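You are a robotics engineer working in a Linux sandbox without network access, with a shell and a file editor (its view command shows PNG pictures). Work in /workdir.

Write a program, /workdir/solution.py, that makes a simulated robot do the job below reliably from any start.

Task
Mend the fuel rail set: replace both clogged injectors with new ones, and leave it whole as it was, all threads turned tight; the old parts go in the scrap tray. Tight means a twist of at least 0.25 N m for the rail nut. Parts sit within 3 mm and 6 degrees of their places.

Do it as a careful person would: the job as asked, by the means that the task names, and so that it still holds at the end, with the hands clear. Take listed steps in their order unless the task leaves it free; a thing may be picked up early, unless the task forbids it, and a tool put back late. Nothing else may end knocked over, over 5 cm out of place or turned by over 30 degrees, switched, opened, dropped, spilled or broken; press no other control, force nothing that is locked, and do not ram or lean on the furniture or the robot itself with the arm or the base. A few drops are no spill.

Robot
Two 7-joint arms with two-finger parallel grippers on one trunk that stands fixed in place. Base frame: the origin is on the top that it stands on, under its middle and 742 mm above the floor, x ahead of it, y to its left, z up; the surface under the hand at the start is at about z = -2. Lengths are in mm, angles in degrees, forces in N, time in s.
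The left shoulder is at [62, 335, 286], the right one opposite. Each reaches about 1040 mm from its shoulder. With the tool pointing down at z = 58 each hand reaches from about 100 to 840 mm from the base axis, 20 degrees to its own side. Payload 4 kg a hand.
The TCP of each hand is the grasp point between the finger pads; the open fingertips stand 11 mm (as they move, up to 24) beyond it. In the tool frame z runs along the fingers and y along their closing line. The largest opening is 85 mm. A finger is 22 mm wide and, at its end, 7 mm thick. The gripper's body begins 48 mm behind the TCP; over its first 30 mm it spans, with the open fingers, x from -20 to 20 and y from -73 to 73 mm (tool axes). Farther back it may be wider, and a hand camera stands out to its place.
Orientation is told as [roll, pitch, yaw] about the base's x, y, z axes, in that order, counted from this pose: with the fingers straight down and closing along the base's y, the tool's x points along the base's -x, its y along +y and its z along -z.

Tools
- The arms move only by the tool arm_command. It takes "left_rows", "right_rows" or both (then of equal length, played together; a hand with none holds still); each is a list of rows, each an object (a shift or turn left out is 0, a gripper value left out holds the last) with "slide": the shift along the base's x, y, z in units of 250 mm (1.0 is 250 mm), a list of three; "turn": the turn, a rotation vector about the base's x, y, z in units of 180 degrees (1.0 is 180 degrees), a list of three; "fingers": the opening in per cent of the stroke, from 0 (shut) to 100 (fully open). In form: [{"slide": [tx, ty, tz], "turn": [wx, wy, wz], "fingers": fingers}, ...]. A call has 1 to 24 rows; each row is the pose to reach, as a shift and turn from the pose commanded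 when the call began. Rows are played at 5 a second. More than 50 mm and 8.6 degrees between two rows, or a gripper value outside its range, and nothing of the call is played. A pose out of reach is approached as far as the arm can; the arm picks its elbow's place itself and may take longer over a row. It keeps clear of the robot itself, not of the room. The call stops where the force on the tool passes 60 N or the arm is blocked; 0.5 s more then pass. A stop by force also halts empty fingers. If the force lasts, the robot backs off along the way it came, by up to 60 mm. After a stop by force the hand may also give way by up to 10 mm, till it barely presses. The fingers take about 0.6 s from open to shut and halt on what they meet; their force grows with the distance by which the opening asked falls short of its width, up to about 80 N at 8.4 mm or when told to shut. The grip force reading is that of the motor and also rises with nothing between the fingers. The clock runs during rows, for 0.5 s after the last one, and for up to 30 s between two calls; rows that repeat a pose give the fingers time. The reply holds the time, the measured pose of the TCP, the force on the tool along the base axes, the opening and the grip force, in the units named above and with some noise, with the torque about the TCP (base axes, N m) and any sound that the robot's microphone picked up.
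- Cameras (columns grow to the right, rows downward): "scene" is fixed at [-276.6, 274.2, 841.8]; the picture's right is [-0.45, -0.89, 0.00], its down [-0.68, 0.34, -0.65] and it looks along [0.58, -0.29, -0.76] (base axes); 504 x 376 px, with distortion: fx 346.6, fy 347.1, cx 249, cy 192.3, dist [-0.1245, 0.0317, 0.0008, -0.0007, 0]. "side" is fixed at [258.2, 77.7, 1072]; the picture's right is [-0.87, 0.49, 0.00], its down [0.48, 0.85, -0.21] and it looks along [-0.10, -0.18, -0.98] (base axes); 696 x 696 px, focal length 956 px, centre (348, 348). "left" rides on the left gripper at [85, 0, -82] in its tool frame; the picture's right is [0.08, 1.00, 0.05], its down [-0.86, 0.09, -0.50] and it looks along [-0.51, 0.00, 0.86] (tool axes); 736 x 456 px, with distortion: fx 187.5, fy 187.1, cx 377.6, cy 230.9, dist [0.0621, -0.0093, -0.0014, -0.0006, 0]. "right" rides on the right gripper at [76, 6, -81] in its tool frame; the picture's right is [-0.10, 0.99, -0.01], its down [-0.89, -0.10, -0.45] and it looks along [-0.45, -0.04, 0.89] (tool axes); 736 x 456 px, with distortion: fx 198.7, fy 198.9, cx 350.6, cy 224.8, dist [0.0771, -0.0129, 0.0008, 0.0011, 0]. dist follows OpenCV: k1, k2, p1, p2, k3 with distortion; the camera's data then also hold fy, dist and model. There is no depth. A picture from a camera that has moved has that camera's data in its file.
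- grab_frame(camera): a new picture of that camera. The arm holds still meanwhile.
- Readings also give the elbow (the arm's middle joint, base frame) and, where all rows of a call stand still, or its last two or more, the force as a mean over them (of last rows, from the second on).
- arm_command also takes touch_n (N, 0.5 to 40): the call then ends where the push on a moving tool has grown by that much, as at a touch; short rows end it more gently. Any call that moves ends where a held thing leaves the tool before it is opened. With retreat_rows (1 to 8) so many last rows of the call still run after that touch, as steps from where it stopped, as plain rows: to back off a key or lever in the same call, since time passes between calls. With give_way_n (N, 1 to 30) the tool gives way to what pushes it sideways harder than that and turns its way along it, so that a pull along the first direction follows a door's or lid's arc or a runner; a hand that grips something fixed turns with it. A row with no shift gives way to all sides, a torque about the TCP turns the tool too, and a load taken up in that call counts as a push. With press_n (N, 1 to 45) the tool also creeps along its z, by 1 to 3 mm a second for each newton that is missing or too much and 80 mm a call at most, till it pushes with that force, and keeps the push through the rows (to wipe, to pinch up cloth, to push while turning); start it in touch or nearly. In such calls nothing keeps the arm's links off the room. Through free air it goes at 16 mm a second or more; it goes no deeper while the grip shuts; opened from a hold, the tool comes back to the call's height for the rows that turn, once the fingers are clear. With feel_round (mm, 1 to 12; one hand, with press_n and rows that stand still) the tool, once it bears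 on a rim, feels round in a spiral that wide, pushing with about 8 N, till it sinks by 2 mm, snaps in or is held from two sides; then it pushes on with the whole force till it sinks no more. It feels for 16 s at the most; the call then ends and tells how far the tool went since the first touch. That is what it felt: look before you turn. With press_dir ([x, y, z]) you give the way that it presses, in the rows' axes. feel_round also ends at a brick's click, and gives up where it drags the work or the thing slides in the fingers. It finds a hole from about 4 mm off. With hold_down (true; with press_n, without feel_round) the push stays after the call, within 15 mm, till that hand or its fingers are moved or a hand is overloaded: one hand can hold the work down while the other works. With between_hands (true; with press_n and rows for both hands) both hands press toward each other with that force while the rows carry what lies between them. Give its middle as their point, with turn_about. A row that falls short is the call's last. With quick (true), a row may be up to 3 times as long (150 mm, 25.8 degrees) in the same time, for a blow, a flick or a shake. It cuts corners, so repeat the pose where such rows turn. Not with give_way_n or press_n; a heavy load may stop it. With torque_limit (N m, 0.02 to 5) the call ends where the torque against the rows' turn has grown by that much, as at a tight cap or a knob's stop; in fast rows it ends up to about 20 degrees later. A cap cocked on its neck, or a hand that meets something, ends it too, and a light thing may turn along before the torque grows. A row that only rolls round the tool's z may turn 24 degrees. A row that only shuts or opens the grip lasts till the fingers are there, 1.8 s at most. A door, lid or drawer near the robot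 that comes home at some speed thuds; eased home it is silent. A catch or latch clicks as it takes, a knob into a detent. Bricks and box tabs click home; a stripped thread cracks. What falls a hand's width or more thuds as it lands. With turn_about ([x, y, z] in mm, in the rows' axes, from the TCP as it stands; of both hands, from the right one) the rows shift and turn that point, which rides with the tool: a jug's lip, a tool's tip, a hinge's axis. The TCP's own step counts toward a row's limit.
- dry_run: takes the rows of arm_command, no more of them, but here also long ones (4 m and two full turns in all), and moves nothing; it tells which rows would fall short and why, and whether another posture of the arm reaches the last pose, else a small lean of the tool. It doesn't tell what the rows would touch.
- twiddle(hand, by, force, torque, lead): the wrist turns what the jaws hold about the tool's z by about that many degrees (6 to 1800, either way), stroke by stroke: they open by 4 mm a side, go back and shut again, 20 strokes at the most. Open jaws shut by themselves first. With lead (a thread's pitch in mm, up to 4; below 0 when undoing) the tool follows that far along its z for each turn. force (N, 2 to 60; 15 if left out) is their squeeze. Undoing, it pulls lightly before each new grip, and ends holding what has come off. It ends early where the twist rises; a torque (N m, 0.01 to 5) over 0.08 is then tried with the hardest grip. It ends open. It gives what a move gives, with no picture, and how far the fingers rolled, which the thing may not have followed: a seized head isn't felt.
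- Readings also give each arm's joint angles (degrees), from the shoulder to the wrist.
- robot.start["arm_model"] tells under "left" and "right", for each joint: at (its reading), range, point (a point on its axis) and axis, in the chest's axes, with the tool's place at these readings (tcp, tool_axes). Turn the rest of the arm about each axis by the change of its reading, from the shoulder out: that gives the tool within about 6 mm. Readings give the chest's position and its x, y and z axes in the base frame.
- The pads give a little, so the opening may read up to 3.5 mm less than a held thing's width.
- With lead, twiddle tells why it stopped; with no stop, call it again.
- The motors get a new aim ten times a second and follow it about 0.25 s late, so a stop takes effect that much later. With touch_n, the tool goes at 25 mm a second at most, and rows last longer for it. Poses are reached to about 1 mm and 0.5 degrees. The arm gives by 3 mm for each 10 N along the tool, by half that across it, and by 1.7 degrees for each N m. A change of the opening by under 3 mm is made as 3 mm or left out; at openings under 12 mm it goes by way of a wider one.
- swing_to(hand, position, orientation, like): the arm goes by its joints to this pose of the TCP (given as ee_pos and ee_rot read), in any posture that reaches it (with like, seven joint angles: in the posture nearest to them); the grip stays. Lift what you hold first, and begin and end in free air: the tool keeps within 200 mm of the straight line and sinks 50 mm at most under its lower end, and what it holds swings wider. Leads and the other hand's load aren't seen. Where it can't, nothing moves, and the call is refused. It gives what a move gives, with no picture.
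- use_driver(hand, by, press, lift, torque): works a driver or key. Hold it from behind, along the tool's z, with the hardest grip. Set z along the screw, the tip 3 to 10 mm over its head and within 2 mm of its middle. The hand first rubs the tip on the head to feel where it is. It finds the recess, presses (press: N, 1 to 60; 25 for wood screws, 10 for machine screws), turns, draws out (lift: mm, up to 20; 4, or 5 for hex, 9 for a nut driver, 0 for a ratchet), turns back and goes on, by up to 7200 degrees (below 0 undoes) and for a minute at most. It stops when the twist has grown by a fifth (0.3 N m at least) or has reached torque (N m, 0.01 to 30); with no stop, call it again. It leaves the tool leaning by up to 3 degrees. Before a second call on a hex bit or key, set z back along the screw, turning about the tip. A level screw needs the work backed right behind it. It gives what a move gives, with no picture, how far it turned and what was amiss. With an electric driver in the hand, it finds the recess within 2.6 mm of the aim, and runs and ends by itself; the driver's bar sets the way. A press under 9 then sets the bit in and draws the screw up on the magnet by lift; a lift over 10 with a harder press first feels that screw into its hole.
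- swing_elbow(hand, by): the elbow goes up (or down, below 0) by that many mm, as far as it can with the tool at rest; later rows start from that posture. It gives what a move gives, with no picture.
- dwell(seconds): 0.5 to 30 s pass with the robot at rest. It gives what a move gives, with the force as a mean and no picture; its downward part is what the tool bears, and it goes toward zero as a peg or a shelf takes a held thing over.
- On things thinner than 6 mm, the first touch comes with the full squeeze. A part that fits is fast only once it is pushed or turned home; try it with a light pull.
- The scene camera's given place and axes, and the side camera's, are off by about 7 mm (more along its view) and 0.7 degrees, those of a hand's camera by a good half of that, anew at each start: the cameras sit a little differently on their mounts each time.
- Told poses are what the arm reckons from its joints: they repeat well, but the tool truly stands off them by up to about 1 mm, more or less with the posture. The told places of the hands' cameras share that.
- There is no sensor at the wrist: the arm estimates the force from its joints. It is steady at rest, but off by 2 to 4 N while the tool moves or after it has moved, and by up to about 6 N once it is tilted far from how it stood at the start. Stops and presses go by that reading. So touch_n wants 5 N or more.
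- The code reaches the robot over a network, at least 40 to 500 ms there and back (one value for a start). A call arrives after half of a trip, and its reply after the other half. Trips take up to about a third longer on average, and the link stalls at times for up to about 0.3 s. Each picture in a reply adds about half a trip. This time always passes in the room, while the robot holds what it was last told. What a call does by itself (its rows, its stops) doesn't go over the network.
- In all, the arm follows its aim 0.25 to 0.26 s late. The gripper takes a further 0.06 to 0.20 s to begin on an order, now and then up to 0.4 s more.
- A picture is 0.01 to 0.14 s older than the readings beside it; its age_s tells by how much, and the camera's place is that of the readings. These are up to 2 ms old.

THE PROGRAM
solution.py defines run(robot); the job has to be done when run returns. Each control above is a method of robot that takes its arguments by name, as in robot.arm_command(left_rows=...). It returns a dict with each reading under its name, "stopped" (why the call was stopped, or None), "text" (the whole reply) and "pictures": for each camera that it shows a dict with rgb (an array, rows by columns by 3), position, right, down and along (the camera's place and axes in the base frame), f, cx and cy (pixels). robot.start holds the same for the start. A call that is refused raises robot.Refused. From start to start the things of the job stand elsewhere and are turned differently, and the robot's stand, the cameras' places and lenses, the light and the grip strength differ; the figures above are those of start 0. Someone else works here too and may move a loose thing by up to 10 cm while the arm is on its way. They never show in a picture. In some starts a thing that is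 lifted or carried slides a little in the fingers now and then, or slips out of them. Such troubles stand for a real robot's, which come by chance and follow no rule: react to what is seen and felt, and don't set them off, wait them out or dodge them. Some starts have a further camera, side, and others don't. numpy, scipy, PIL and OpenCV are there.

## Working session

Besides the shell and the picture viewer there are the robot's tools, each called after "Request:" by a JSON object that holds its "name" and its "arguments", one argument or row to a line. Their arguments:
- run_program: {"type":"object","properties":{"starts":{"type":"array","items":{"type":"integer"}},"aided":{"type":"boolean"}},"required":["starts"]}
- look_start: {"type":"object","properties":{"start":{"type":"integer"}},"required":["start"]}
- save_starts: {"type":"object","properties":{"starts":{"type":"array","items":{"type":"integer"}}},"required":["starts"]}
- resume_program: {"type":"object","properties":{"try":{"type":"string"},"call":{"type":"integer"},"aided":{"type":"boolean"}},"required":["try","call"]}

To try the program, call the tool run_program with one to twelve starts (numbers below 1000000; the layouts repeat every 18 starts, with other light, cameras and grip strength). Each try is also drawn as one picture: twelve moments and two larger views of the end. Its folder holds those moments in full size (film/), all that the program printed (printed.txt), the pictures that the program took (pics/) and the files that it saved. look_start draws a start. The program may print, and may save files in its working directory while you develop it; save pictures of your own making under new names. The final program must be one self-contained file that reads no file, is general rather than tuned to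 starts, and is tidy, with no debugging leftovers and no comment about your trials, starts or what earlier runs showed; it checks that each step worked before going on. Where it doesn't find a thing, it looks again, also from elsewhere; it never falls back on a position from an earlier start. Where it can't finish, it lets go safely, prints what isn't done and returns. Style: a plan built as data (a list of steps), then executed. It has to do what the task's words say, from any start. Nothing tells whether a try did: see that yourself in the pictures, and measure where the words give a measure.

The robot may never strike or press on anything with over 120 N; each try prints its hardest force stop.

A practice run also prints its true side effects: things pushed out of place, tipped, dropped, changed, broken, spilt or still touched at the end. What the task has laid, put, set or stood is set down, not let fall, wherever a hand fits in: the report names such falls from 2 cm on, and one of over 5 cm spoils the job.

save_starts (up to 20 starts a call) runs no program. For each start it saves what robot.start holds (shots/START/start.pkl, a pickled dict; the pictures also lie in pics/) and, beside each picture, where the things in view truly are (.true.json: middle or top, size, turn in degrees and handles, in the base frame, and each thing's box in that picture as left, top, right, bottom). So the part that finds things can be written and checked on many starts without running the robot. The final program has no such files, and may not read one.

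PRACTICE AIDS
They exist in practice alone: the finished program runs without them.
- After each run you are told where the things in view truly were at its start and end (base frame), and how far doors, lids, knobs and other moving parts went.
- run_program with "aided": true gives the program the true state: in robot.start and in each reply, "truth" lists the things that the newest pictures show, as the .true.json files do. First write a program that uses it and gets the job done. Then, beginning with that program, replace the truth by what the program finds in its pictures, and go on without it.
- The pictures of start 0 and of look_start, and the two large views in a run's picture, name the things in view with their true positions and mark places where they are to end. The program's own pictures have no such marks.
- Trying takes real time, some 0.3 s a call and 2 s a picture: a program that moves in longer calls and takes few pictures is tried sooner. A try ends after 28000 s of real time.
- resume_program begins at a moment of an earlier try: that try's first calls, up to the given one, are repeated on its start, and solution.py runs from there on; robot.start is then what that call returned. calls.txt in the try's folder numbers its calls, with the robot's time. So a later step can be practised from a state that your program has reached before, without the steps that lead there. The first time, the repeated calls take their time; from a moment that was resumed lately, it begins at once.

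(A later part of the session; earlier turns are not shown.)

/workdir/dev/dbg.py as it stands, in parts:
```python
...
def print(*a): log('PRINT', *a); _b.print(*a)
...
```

Request:
{"name": "run_program", "arguments": {
  "starts": [174,187,188,190,191,192,194,195,196,197,198,199]
}}

```text
start 174: the program ran to its end; ended at 1543 s after 659 calls; force stops 0; side effects: none; picture: runs/066_start174/film.png
truly, at the start (base frame, mm): fuel rail middle [284.0, 51.0, 110.0], turned -97.0 degrees; port injector middle [293.0, 153.0, 68.0], turned -97.0 degrees; port injector middle [224.0, 384.0, 4.0], turned 66.0 degrees; port injector middle [275.0, 18.0, 68.0], turned -97.0 degrees; port injector middle [156.0, 96.0, 5.0], turned 35.0 degrees; rail nut middle [303.0, 199.0, 126.0], turned -97.0 degrees; rail nut middle [265.0, -97.0, 126.0], turned -97.0 degrees; clogged injector middle [284.0, 86.0, 68.0], turned -97.0 degrees; clogged injector middle [266.0, -49.0, 68.0], turned -97.0 degrees; scrap tray inside top [238.0, -247.0, -1.0], turned 96.0 degrees; leaflet middle [580.0, 136.0, 133.0], turned -91.0 degrees; scrap tray middle [238.0, -247.0, 13.0], turned -84.0 degrees
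truly, at the end (base frame, mm): fuel rail middle [284.0, 51.0, 110.0], turned -98.0 degrees; port injector middle [293.0, 153.0, 68.0], turned -97.0 degrees; port injector middle [284.0, 86.0, 68.0], turned -98.0 degrees; port injector middle [275.0, 18.0, 68.0], turned -97.0 degrees; port injector middle [266.0, -49.0, 68.0], turned -99.0 degrees; rail nut middle [303.0, 199.0, 126.0], turned -106.0 degrees; rail nut middle [265.0, -97.0, 126.0], turned -130.0 degrees; clogged injector middle [256.0, -272.0, 8.0], turned 129.0 degrees; clogged injector middle [264.0, -222.0, 8.0], turned 68.0 degrees; scrap tray inside top [238.0, -247.0, -1.0], turned 96.0 degrees
A rail nut has taken a twist of 0.40 N m.
A rail nut has taken a twist of 0.58 N m.
The fuel rail set is mended.

start 187: the program ran to its end; ended at 1392 s after 693 calls; force stops 0; side effects: none; picture: runs/066_start187/film.png
truly, at the start (base frame, mm): fuel rail middle [266.0, 42.0, 108.0], turned -78.0 degrees; port injector middle [346.0, 343.0, 3.0], turned -162.0 degrees; port injector middle [254.0, 74.0, 66.0], turned -78.0 degrees; port injector middle [185.0, 173.0, 7.0], turned -153.0 degrees; port injector middle [283.0, -57.0, 66.0], turned -78.0 degrees; rail nut middle [234.0, 186.0, 124.0], turned -78.0 degrees; rail nut middle [298.0, -102.0, 127.0], turned 47.0 degrees; clogged injector middle [269.0, 8.0, 66.0], turned -78.0 degrees; clogged injector middle [240.0, 140.0, 66.0], turned -78.0 degrees; scrap tray inside top [311.0, -264.0, -2.0], turned 88.0 degrees; leaflet middle [498.0, 63.0, 120.0], turned -73.0 degrees; scrap tray middle [311.0, -264.0, 12.0], turned -92.0 degrees
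truly, at the end (base frame, mm): fuel rail middle [266.0, 42.0, 108.0], turned -78.0 degrees; port injector middle [240.0, 139.0, 66.0], turned -76.0 degrees; port injector middle [254.0, 74.0, 66.0], turned -78.0 degrees; port injector middle [269.0, 8.0, 66.0], turned -77.0 degrees; port injector middle [283.0, -57.0, 66.0], turned -78.0 degrees; rail nut middle [234.0, 186.0, 124.0], turned -114.0 degrees; rail nut middle [298.0, -102.0, 124.0], turned -30.0 degrees; clogged injector middle [303.0, -259.0, 7.0], turned 146.0 degrees; clogged injector middle [329.0, -289.0, 7.0], turned 123.0 degrees; scrap tray inside top [311.0, -264.0, -2.0], turned 88.0 degrees
A rail nut has taken a twist of 0.50 N m.
A rail nut has taken a twist of 0.57 N m.
The fuel rail set is mended.

start 188: the program ran to its end; ended at 1500 s after 671 calls; force stops 0; side effects: none; picture: runs/066_start188/film.png
truly, at the start (base frame, mm): fuel rail middle [306.0, -95.0, 109.0], turned -90.0 degrees; port injector middle [301.0, 6.0, 66.0], turned -90.0 degrees; port injector middle [301.0, -61.0, 66.0], turned -90.0 degrees; port injector middle [285.0, 105.0, 3.0], turned 134.0 degrees; port injector middle [312.0, 274.0, 3.0], turned -71.0 degrees; rail nut middle [305.0, 52.0, 126.0], turned -16.0 degrees; rail nut middle [307.0, -242.0, 124.0], turned -90.0 degrees; clogged injector middle [301.0, -129.0, 66.0], turned -90.0 degrees; clogged injector middle [302.0, -196.0, 66.0], turned -90.0 degrees; scrap tray inside top [294.0, -371.0, -2.0], turned 88.0 degrees; leaflet middle [577.0, -152.0, 137.0], turned -88.0 degrees; scrap tray middle [294.0, -371.0, 11.0], turned -92.0 degrees; leaflet middle [904.0, -92.0, 137.0], turned 90.0 degrees
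truly, at the end (base frame, mm): fuel rail middle [306.0, -94.0, 108.0], turned -90.0 degrees; port injector middle [301.0, 6.0, 66.0], turned -90.0 degrees; port injector middle [301.0, -61.0, 66.0], turned -90.0 degrees; port injector middle [302.0, -196.0, 66.0], turned -88.0 degrees; port injector middle [301.0, -128.0, 66.0], turned -92.0 degrees; rail nut middle [305.0, 52.0, 124.0], turned -96.0 degrees; rail nut middle [307.0, -242.0, 124.0], turned -73.0 degrees; clogged injector middle [316.0, -404.0, 7.0], turned 113.0 degrees; clogged injector middle [309.0, -362.0, 7.0], turned 53.0 degrees; scrap tray inside top [294.0, -371.0, -2.0], turned 88.0 degrees; scrap tray middle [294.0, -371.0, 11.0], turned -92.0 degrees
A rail nut has taken a twist of 0.68 N m.
A rail nut has taken a twist of 0.94 N m.
The fuel rail set is mended.

start 190: the program ran to its end; ended at 1199 s after 603 calls; force stops 0; side effects: none; picture: runs/066_start190/film.png
truly, at the start (base frame, mm): fuel rail middle [273.0, -94.0, 113.0], turned -101.0 degrees; port injector middle [287.0, 6.0, 71.0], turned -101.0 degrees; port injector middle [274.0, -60.0, 71.0], turned -101.0 degrees; port injector middle [140.0, -1.0, 10.0], turned 110.0 degrees; port injector middle [420.0, 132.0, 8.0], turned 179.0 degrees; rail nut middle [300.0, 50.0, 129.0], turned -101.0 degrees; rail nut middle [245.0, -238.0, 129.0], turned -101.0 degrees; clogged injector middle [262.0, -126.0, 71.0], turned -101.0 degrees; clogged injector middle [249.0, -191.0, 71.0], turned -101.0 degrees; scrap tray inside top [194.0, -382.0, 4.0], turned 83.0 degrees; leaflet middle [577.0, -71.0, 142.0], turned -100.0 degrees
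truly, at the end (base frame, mm): fuel rail middle [273.0, -94.0, 113.0], turned -101.0 degrees; port injector middle [287.0, 6.0, 71.0], turned -101.0 degrees; port injector middle [274.0, -60.0, 71.0], turned -101.0 degrees; port injector middle [262.0, -125.0, 71.0], turned -103.0 degrees; port injector middle [249.0, -191.0, 71.0], turned -103.0 degrees; rail nut middle [300.0, 50.0, 129.0], turned -70.0 degrees; rail nut middle [245.0, -238.0, 129.0], turned 61.0 degrees; clogged injector middle [154.0, -401.0, 13.0], turned 19.0 degrees; clogged injector middle [210.0, -376.0, 13.0], turned 50.0 degrees; scrap tray inside top [194.0, -382.0, 4.0], turned 83.0 degrees; scrap tray middle [194.0, -382.0, 18.0], turned -97.0 degrees
A rail nut has taken a twist of 0.46 N m.
A rail nut has taken a twist of 0.83 N m.
The fuel rail set is mended.

start 191: the program ran to its end; ended at 1503 s after 714 calls; force stops 0; side effects: none; picture: runs/066_start191/film.png
truly, at the start (base frame, mm): fuel rail middle [282.0, -42.0, 121.0], turned -89.0 degrees; port injector middle [126.0, 220.0, 1.0], turned 70.0 degrees; port injector middle [277.0, -4.0, 73.0], turned -89.0 degrees; port injector middle [277.0, -81.0, 73.0], turned -89.0 degrees; port injector middle [415.0, 120.0, 3.0], turned -125.0 degrees; rail nut middle [280.0, 125.0, 139.0], turned -89.0 degrees; rail nut middle [284.0, -210.0, 139.0], turned 84.0 degrees; clogged injector middle [276.0, 72.0, 73.0], turned -89.0 degrees; clogged injector middle [278.0, -157.0, 73.0], turned -89.0 degrees; scrap tray inside top [154.0, -76.0, -4.0], turned -180.0 degrees; leaflet middle [573.0, -48.0, 114.0], turned -87.0 degrees
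truly, at the end (base frame, mm): fuel rail middle [283.0, -42.0, 121.0], turned -89.0 degrees; port injector middle [276.0, 72.0, 73.0], turned -89.0 degrees; port injector middle [277.0, -4.0, 73.0], turned -89.0 degrees; port injector middle [277.0, -81.0, 73.0], turned -89.0 degrees; port injector middle [278.0, -157.0, 73.0], turned -89.0 degrees; rail nut middle [280.0, 125.0, 138.0], turned 35.0 degrees; rail nut middle [284.0, -210.0, 138.0], turned -62.0 degrees; clogged injector middle [115.0, -105.0, 5.0], turned 35.0 degrees; clogged injector middle [192.0, -78.0, 5.0], turned 179.0 degrees; scrap tray inside top [154.0, -76.0, -4.0], turned -180.0 degrees
Trouble in the step 'fit the second new injector': the fingers did not shut on the injector.
Trouble in the step 'screw the first rail nut on tight': the fingers did not shut on the nut.
A rail nut has taken a twist of 0.44 N m.
A rail nut has taken a twist of 0.47 N m.
The fuel rail set is mended.

start 192: the program ran to its end; ended at 1387 s after 678 calls; force stops 0; side effects: none; picture: runs/066_start192/film.png
truly, at the start (base frame, mm): fuel rail middle [284.0, 51.0, 110.0], turned -97.0 degrees; port injector middle [293.0, 153.0, 68.0], turned -97.0 degrees; port injector middle [224.0, 384.0, 4.0], turned 66.0 degrees; port injector middle [275.0, 18.0, 68.0], turned -97.0 degrees; port injector middle [161.0, 97.0, 7.0], turned 33.0 degrees; rail nut middle [303.0, 199.0, 126.0], turned -97.0 degrees; rail nut middle [265.0, -97.0, 126.0], turned -97.0 degrees; clogged injector middle [284.0, 86.0, 68.0], turned -97.0 degrees; clogged injector middle [266.0, -49.0, 68.0], turned -97.0 degrees; scrap tray inside top [238.0, -247.0, -1.0], turned 96.0 degrees; leaflet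 middle [580.0, 135.0, 133.0], turned -91.0 degrees; scrap tray middle [238.0, -247.0, 13.0], turned -84.0 degrees
truly, at the end (base frame, mm): fuel rail middle [284.0, 51.0, 110.0], turned -98.0 degrees; port injector middle [293.0, 153.0, 68.0], turned -97.0 degrees; port injector middle [284.0, 86.0, 68.0], turned -98.0 degrees; port injector middle [275.0, 18.0, 68.0], turned -97.0 degrees; port injector middle [266.0, -49.0, 68.0], turned -98.0 degrees; rail nut middle [303.0, 199.0, 126.0], turned -111.0 degrees; rail nut middle [265.0, -97.0, 126.0], turned -86.0 degrees; clogged injector middle [220.0, -252.0, 8.0], turned 161.0 degrees; clogged injector middle [249.0, -247.0, 8.0], turned 158.0 degrees; scrap tray inside top [238.0, -247.0, -1.0], turned 96.0 degrees
A rail nut has taken a twist of 0.75 N m.
A rail nut has taken a twist of 0.52 N m.
The fuel rail set is mended.

start 194: the program ran to its end; ended at 1499 s after 714 calls; force stops 0; side effects: none; picture: runs/066_start194/film.png
truly, at the start (base frame, mm): fuel rail middle [251.0, -80.0, 121.0], turned -55.0 degrees; port injector middle [92.0, 240.0, 6.0], turned 28.0 degrees; port injector middle [51.0, 177.0, 4.0], turned 75.0 degrees; port injector middle [269.0, -113.0, 74.0], turned -55.0 degrees; port injector middle [311.0, -174.0, 74.0], turned -55.0 degrees; rail nut middle [158.0, 54.0, 139.0], turned 108.0 degrees; rail nut middle [345.0, -214.0, 138.0], turned -55.0 degrees; clogged injector middle [226.0, -52.0, 74.0], turned -55.0 degrees; clogged injector middle [183.0, 9.0, 74.0], turned -55.0 degrees; scrap tray inside top [372.0, -332.0, -2.0], turned -72.0 degrees; leaflet middle [402.0, 160.0, 127.0], turned -55.0 degrees; scrap tray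 middle [372.0, -332.0, 11.0], turned 108.0 degrees; leaflet middle [728.0, 274.0, 127.0], turned 119.0 degrees
truly, at the end (base frame, mm): fuel rail middle [252.0, -80.0, 121.0], turned -55.0 degrees; port injector middle [183.0, 9.0, 74.0], turned -55.0 degrees; port injector middle [226.0, -52.0, 74.0], turned -55.0 degrees; port injector middle [269.0, -113.0, 74.0], turned -55.0 degrees; port injector middle [311.0, -174.0, 74.0], turned -55.0 degrees; rail nut middle [158.0, 54.0, 138.0], turned -95.0 degrees; rail nut middle [345.0, -214.0, 138.0], turned 121.0 degrees; clogged injector middle [385.0, -347.0, 8.0], turned 138.0 degrees; clogged injector middle [329.0, -336.0, 8.0], turned 24.0 degrees; scrap tray inside top [372.0, -332.0, -2.0], turned -72.0 degrees; scrap tray middle [372.0, -332.0, 11.0], turned 108.0 degrees
A rail nut has taken a twist of 0.46 N m.
A rail nut has taken a twist of 0.41 N m.
The fuel rail set is mended.

start 195: the program ran to its end; ended at 1937 s after 826 calls; force stops 0; side effects: none; picture: runs/066_start195/film.png
truly, at the start (base frame, mm): fuel rail middle [297.0, -50.0, 124.0], turned -81.0 degrees; port injector middle [275.0, 60.0, 77.0], turned -81.0 degrees; port injector middle [130.0, 86.0, 6.0], turned -7.0 degrees; port injector middle [298.0, -88.0, 77.0], turned -81.0 degrees; port injector middle [240.0, 321.0, 6.0], turned 155.0 degrees; rail nut middle [272.0, 112.0, 141.0], turned 61.0 degrees; rail nut middle [323.0, -212.0, 141.0], turned -81.0 degrees; clogged injector middle [286.0, -14.0, 77.0], turned -81.0 degrees; clogged injector middle [310.0, -162.0, 77.0], turned -81.0 degrees; scrap tray inside top [340.0, -352.0, 0.0], turned 92.0 degrees; scrap tray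 middle [340.0, -352.0, 14.0], turned -88.0 degrees; leaflet middle [586.0, -44.0, 139.0], turned -90.0 degrees
truly, at the end (base frame, mm): fuel rail middle [298.0, -50.0, 124.0], turned -81.0 degrees; port injector middle [275.0, 60.0, 77.0], turned -81.0 degrees; port injector middle [286.0, -14.0, 77.0], turned -79.0 degrees; port injector middle [298.0, -88.0, 77.0], turned -81.0 degrees; port injector middle [310.0, -162.0, 77.0], turned -80.0 degrees; rail nut middle [272.0, 112.0, 141.0], turned -15.0 degrees; rail nut middle [323.0, -212.0, 141.0], turned -156.0 degrees; clogged injector middle [325.0, -324.0, 10.0], turned 121.0 degrees; clogged injector middle [344.0, -385.0, 10.0], turned 91.0 degrees; scrap tray inside top [340.0, -352.0, 0.0], turned 92.0 degrees; scrap tray middle [340.0, -352.0, 14.0], turned -88.0 degrees
Trouble in the step 'fit the second new injector': the injector slipped out of the left hand.
A rail nut has taken a twist of 0.41 N m.
A rail nut has taken a twist of 0.39 N m.
The fuel rail set is mended.

start 196: the program ran to its end; ended at 1477 s after 685 calls; force stops 0; side effects: none; picture: runs/066_start196/film.png
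truly, at the start (base frame, mm): fuel rail middle [267.0, 88.0, 126.0], turned -99.0 degrees; port injector middle [139.0, 113.0, 6.0], turned -78.0 degrees; port injector middle [267.0, 126.0, 78.0], turned -99.0 degrees; port injector middle [241.0, 346.0, 9.0], turned 179.0 degrees; port injector middle [243.0, -25.0, 78.0], turned -99.0 degrees; rail nut middle [293.0, 253.0, 144.0], turned -99.0 degrees; rail nut middle [240.0, -78.0, 144.0], turned -99.0 degrees; clogged injector middle [279.0, 202.0, 78.0], turned -99.0 degrees; clogged injector middle [255.0, 51.0, 78.0], turned -99.0 degrees; scrap tray inside top [214.0, -214.0, 1.0], turned 77.0 degrees; leaflet middle [557.0, -7.0, 129.0], turned -95.0 degrees; scrap tray middle [214.0, -214.0, 15.0], turned -103.0 degrees
truly, at the end (base frame, mm): fuel rail middle [267.0, 88.0, 126.0], turned -99.0 degrees; port injector middle [255.0, 51.0, 78.0], turned -100.0 degrees; port injector middle [267.0, 126.0, 78.0], turned -99.0 degrees; port injector middle [279.0, 202.0, 78.0], turned -100.0 degrees; port injector middle [243.0, -25.0, 78.0], turned -99.0 degrees; rail nut middle [293.0, 253.0, 144.0], turned -110.0 degrees; rail nut middle [240.0, -78.0, 144.0], turned 142.0 degrees; clogged injector middle [205.0, -184.0, 10.0], turned 95.0 degrees; clogged injector middle [206.0, -257.0, 10.0], turned 78.0 degrees; scrap tray inside top [214.0, -214.0, 1.0], turned 77.0 degrees
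Trouble in the step 'take off the rail': the rail slipped out of the left hand.
Trouble in the step 'scrap the first clogged injector': the injector slipped out of the left hand.
A rail nut has taken a twist of 0.73 N m.
A rail nut has taken a twist of 0.85 N m.
The fuel rail set is mended.

start 197: the program ran to its end; ended at 1515 s after 721 calls; force stops 0; side effects: none; picture: runs/066_start197/film.png
truly, at the start (base frame, mm): fuel rail middle [206.0, -71.0, 111.0], turned -84.0 degrees; port injector middle [191.0, 30.0, 68.0], turned -84.0 degrees; port injector middle [109.0, -28.0, 4.0], turned 57.0 degrees; port injector middle [205.0, -105.0, 68.0], turned -84.0 degrees; port injector middle [294.0, 143.0, 5.0], turned -8.0 degrees; rail nut middle [190.0, 78.0, 128.0], turned 142.0 degrees; rail nut middle [222.0, -220.0, 129.0], turned -65.0 degrees; clogged injector middle [198.0, -37.0, 68.0], turned -84.0 degrees; clogged injector middle [212.0, -173.0, 68.0], turned -84.0 degrees; scrap tray inside top [244.0, -355.0, -1.0], turned 116.0 degrees; leaflet middle [505.0, 84.0, 130.0], turned -84.0 degrees; leaflet middle [761.0, -8.0, 130.0], turned 88.0 degrees; scrap tray middle [244.0, -355.0, 13.0], turned -64.0 degrees
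truly, at the end (base frame, mm): fuel rail middle [206.0, -70.0, 111.0], turned -84.0 degrees; port injector middle [191.0, 30.0, 68.0], turned -84.0 degrees; port injector middle [198.0, -38.0, 68.0], turned -84.0 degrees; port injector middle [205.0, -105.0, 68.0], turned -84.0 degrees; port injector middle [212.0, -173.0, 68.0], turned -82.0 degrees; rail nut middle [190.0, 78.0, 126.0], turned 114.0 degrees; rail nut middle [222.0, -220.0, 126.0], turned -175.0 degrees; clogged injector middle [275.0, -390.0, 8.0], turned 142.0 degrees; clogged injector middle [250.0, -348.0, 8.0], turned 89.0 degrees; scrap tray inside top [244.0, -355.0, -1.0], turned 116.0 degrees; scrap tray middle [244.0, -355.0, 13.0], turned -64.0 degrees
Trouble in the step 'take off the first rail nut': the nut slipped out of the left hand.
A rail nut has taken a twist of 0.59 N m.
A rail nut has taken a twist of 0.53 N m.
The fuel rail set is mended.

start 198: the program ran to its end; ended at 1407 s after 653 calls; force stops 0; side effects: none; picture: runs/066_start198/film.png
truly, at the start (base frame, mm): fuel rail middle [235.0, -24.0, 115.0], turned -80.0 degrees; port injector middle [214.0, 76.0, 72.0], turned -80.0 degrees; port injector middle [225.0, 9.0, 72.0], turned -80.0 degrees; port injector middle [273.0, 146.0, 9.0], turned 39.0 degrees; port injector middle [33.0, 199.0, 7.0], turned -104.0 degrees; rail nut middle [210.0, 124.0, 133.0], turned -71.0 degrees; rail nut middle [261.0, -173.0, 132.0], turned -149.0 degrees; clogged injector middle [236.0, -59.0, 72.0], turned -80.0 degrees; clogged injector middle [248.0, -127.0, 72.0], turned -80.0 degrees; scrap tray inside top [292.0, -315.0, 2.0], turned 113.0 degrees; leaflet middle [484.0, 116.0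, 128.0], turned -84.0 degrees; scrap tray middle [292.0, -315.0, 16.0], turned -67.0 degrees
truly, at the end (base frame, mm): fuel rail middle [236.0, -24.0, 115.0], turned -80.0 degrees; port injector middle [214.0, 76.0, 72.0], turned -80.0 degrees; port injector middle [225.0, 9.0, 72.0], turned -80.0 degrees; port injector middle [248.0, -127.0, 72.0], turned -80.0 degrees; port injector middle [236.0, -59.0, 72.0], turned -81.0 degrees; rail nut middle [210.0, 124.0, 131.0], turned -155.0 degrees; rail nut middle [261.0, -173.0, 131.0], turned -18.0 degrees; clogged injector middle [307.0, -326.0, 11.0], turned 137.0 degrees; clogged injector middle [287.0, -282.0, 11.0], turned 117.0 degrees; scrap tray inside top [292.0, -315.0, 2.0], turned 113.0 degrees; scrap tray middle [292.0, -315.0, 16.0], turned -67.0 degrees
A rail nut has taken a twist of 0.49 N m.
A rail nut has taken a twist of 0.69 N m.
The fuel rail set is mended.

start 199: the program ran to its end; ended at 1549 s after 741 calls; force stops 0; side effects: none; picture: runs/066_start199/film.png
truly, at the start (base frame, mm): fuel rail middle [214.0, 83.0, 107.0], turned -84.0 degrees; port injector middle [151.0, 166.0, -1.0], turned 65.0 degrees; port injector middle [206.0, 117.0, 63.0], turned -84.0 degrees; port injector middle [294.0, 261.0, -1.0], turned 98.0 degrees; port injector middle [221.0, -19.0, 63.0], turned -84.0 degrees; rail nut middle [197.0, 232.0, 125.0], turned -16.0 degrees; rail nut middle [231.0, -66.0, 123.0], turned 34.0 degrees; clogged injector middle [198.0, 185.0, 63.0], turned -84.0 degrees; clogged injector middle [213.0, 49.0, 63.0], turned -84.0 degrees; scrap tray inside top [255.0, -200.0, -6.0], turned 111.0 degrees; leaflet middle [501.0, 135.0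, 121.0], turned -74.0 degrees; scrap tray middle [255.0, -200.0, 8.0], turned -69.0 degrees
truly, at the end (base frame, mm): fuel rail middle [214.0, 84.0, 107.0], turned -84.0 degrees; port injector middle [198.0, 185.0, 63.0], turned -84.0 degrees; port injector middle [206.0, 117.0, 63.0], turned -84.0 degrees; port injector middle [213.0, 49.0, 63.0], turned -84.0 degrees; port injector middle [221.0, -19.0, 63.0], turned -84.0 degrees; rail nut middle [197.0, 232.0, 122.0], turned -5.0 degrees; rail nut middle [231.0, -66.0, 122.0], turned -136.0 degrees; clogged injector middle [276.0, -229.0, 3.0], turned 127.0 degrees; clogged injector middle [227.0, -226.0, 3.0], turned 58.0 degrees; scrap tray inside top [255.0, -200.0, -6.0], turned 111.0 degrees
A rail nut has taken a twist of 0.47 N m.
A rail nut has taken a twist of 1.02 N m.
The fuel rail set is mended.
```

```bash
cd /workdir && md5sum solution.py solution_066.py.bak runs/066_start174/solution.py runs/066_start199/solution.py; ls runs/066_start191/film; python3 -c "
import cv2
print(cv2.imread('/workdir/runs/066_start191/film.png').shape)"
```

```text
92fc7530feeb0f659bd58c3c388ffd74  solution.py
92fc7530feeb0f659bd58c3c388ffd74  solution_066.py.bak
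92fc7530feeb0f659bd58c3c388ffd74  runs/066_start174/solution.py
92fc7530feeb0f659bd58c3c388ffd74  runs/066_start199/solution.py
00_0s.png
01_48s.png
02_105s.png
03_175s.png
04_258s.png
05_374s.png
06_517s.png
07_712s.png
08_930s.png
09_1154s.png
10_1352s.png
11_1503s.png
(1000, 1280, 3)
```

View /workdir/runs/066_start196/film.png

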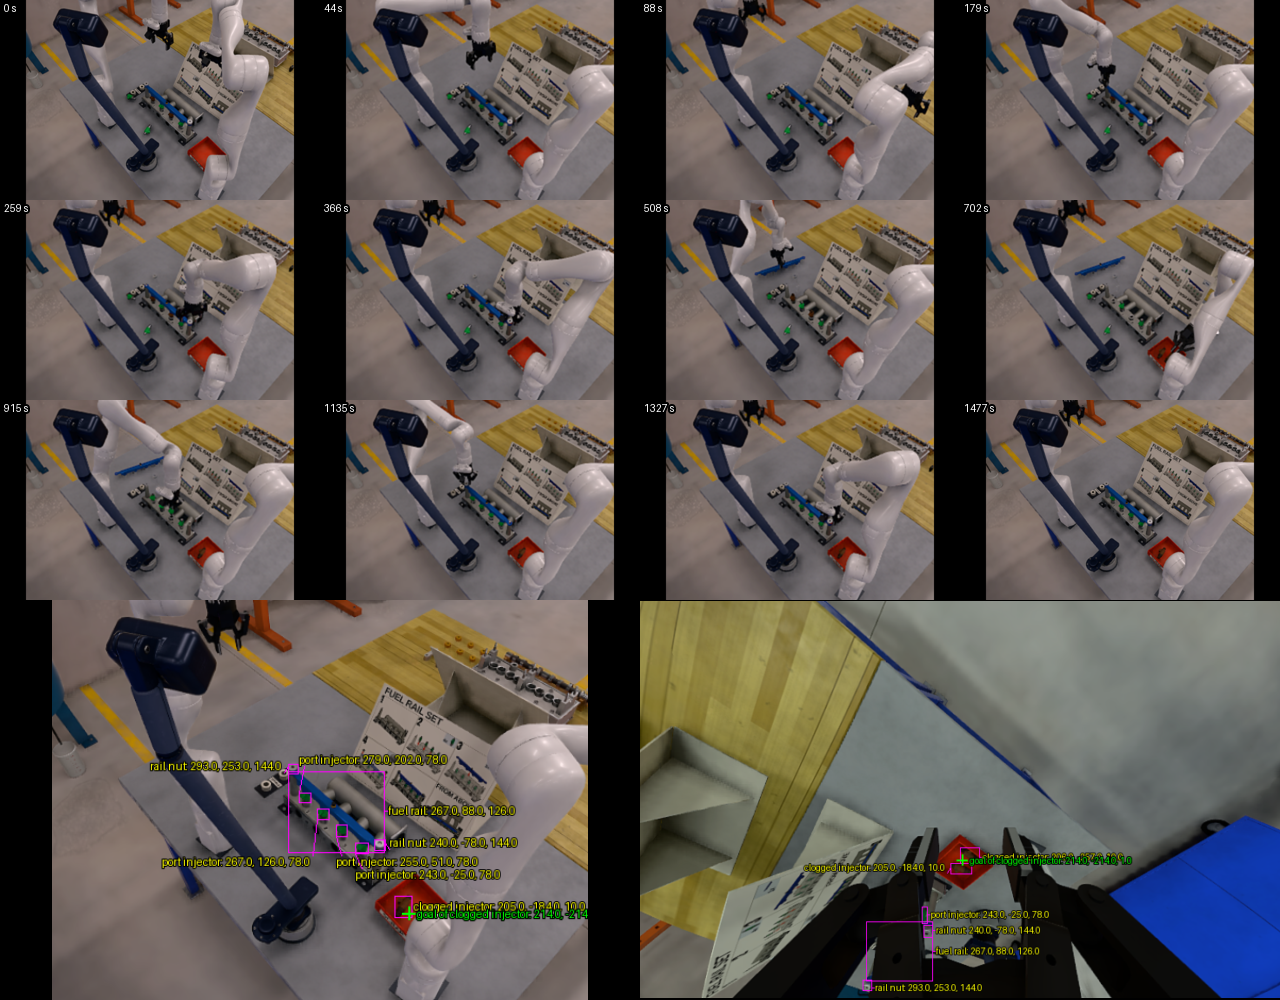

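```bash
cd /workdir && md5sum solution.py runs/066_start*/solution.py | cut -d' ' -f1 | sort | uniq -c; python3 -m py_compile solution.py && echo compiles; sed -n 1,17p solution.py; echo "--- leftovers:"; grep -n -i "open(\|pickle\|truth\|debug\|trial\|start [0-9]\|imwrite\|imread\|sleep\|np.load" solution.py; echo "--- troubles in the last batch:"; grep -H "Trouble\|Not done\|left as it lies" runs/066_start*/printed.txt | cut -c6-; echo "--- mended:"; grep -l "is mended" runs/066_start*/printed.txt | wc -l; grep -h "twist of" runs/066_start*/printed.txt | awk '{print $(NF-2)}' | sort -n | sed -n '1p;$p'
```

```text
     13 92fc7530feeb0f659bd58c3c388ffd74
compiles
"""Mends the fuel rail set: nuts and rail off, clogged injectors out, new ones in, rail and nuts back on.

Lengths are in mm and angles in degrees. Part sizes are nominal; the set's own scale is measured.
"""
import contextlib
import copy
import functools
import itertools
from dataclasses import dataclass, replace

import cv2
import numpy as np
from scipy.ndimage import map_coordinates
from scipy.optimize import least_squares
from scipy.spatial import ConvexHull
from scipy.spatial.transform import Rotation

--- leftovers:
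--- troubles in the last batch:
066_start191/printed.txt:Trouble in the step 'fit the second new injector': the fingers did not shut on the injector.
066_start191/printed.txt:Trouble in the step 'screw the first rail nut on tight': the fingers did not shut on the nut.
066_start195/printed.txt:Trouble in the step 'fit the second new injector': the injector slipped out of the left hand.
066_start196/printed.txt:Trouble in the step 'take off the rail': the rail slipped out of the left hand.
066_start196/printed.txt:Trouble in the step 'scrap the first clogged injector': the injector slipped out of the left hand.
066_start197/printed.txt:Trouble in the step 'take off the first rail nut': the nut slipped out of the left hand.
--- mended:
12
0.39
1.02
```

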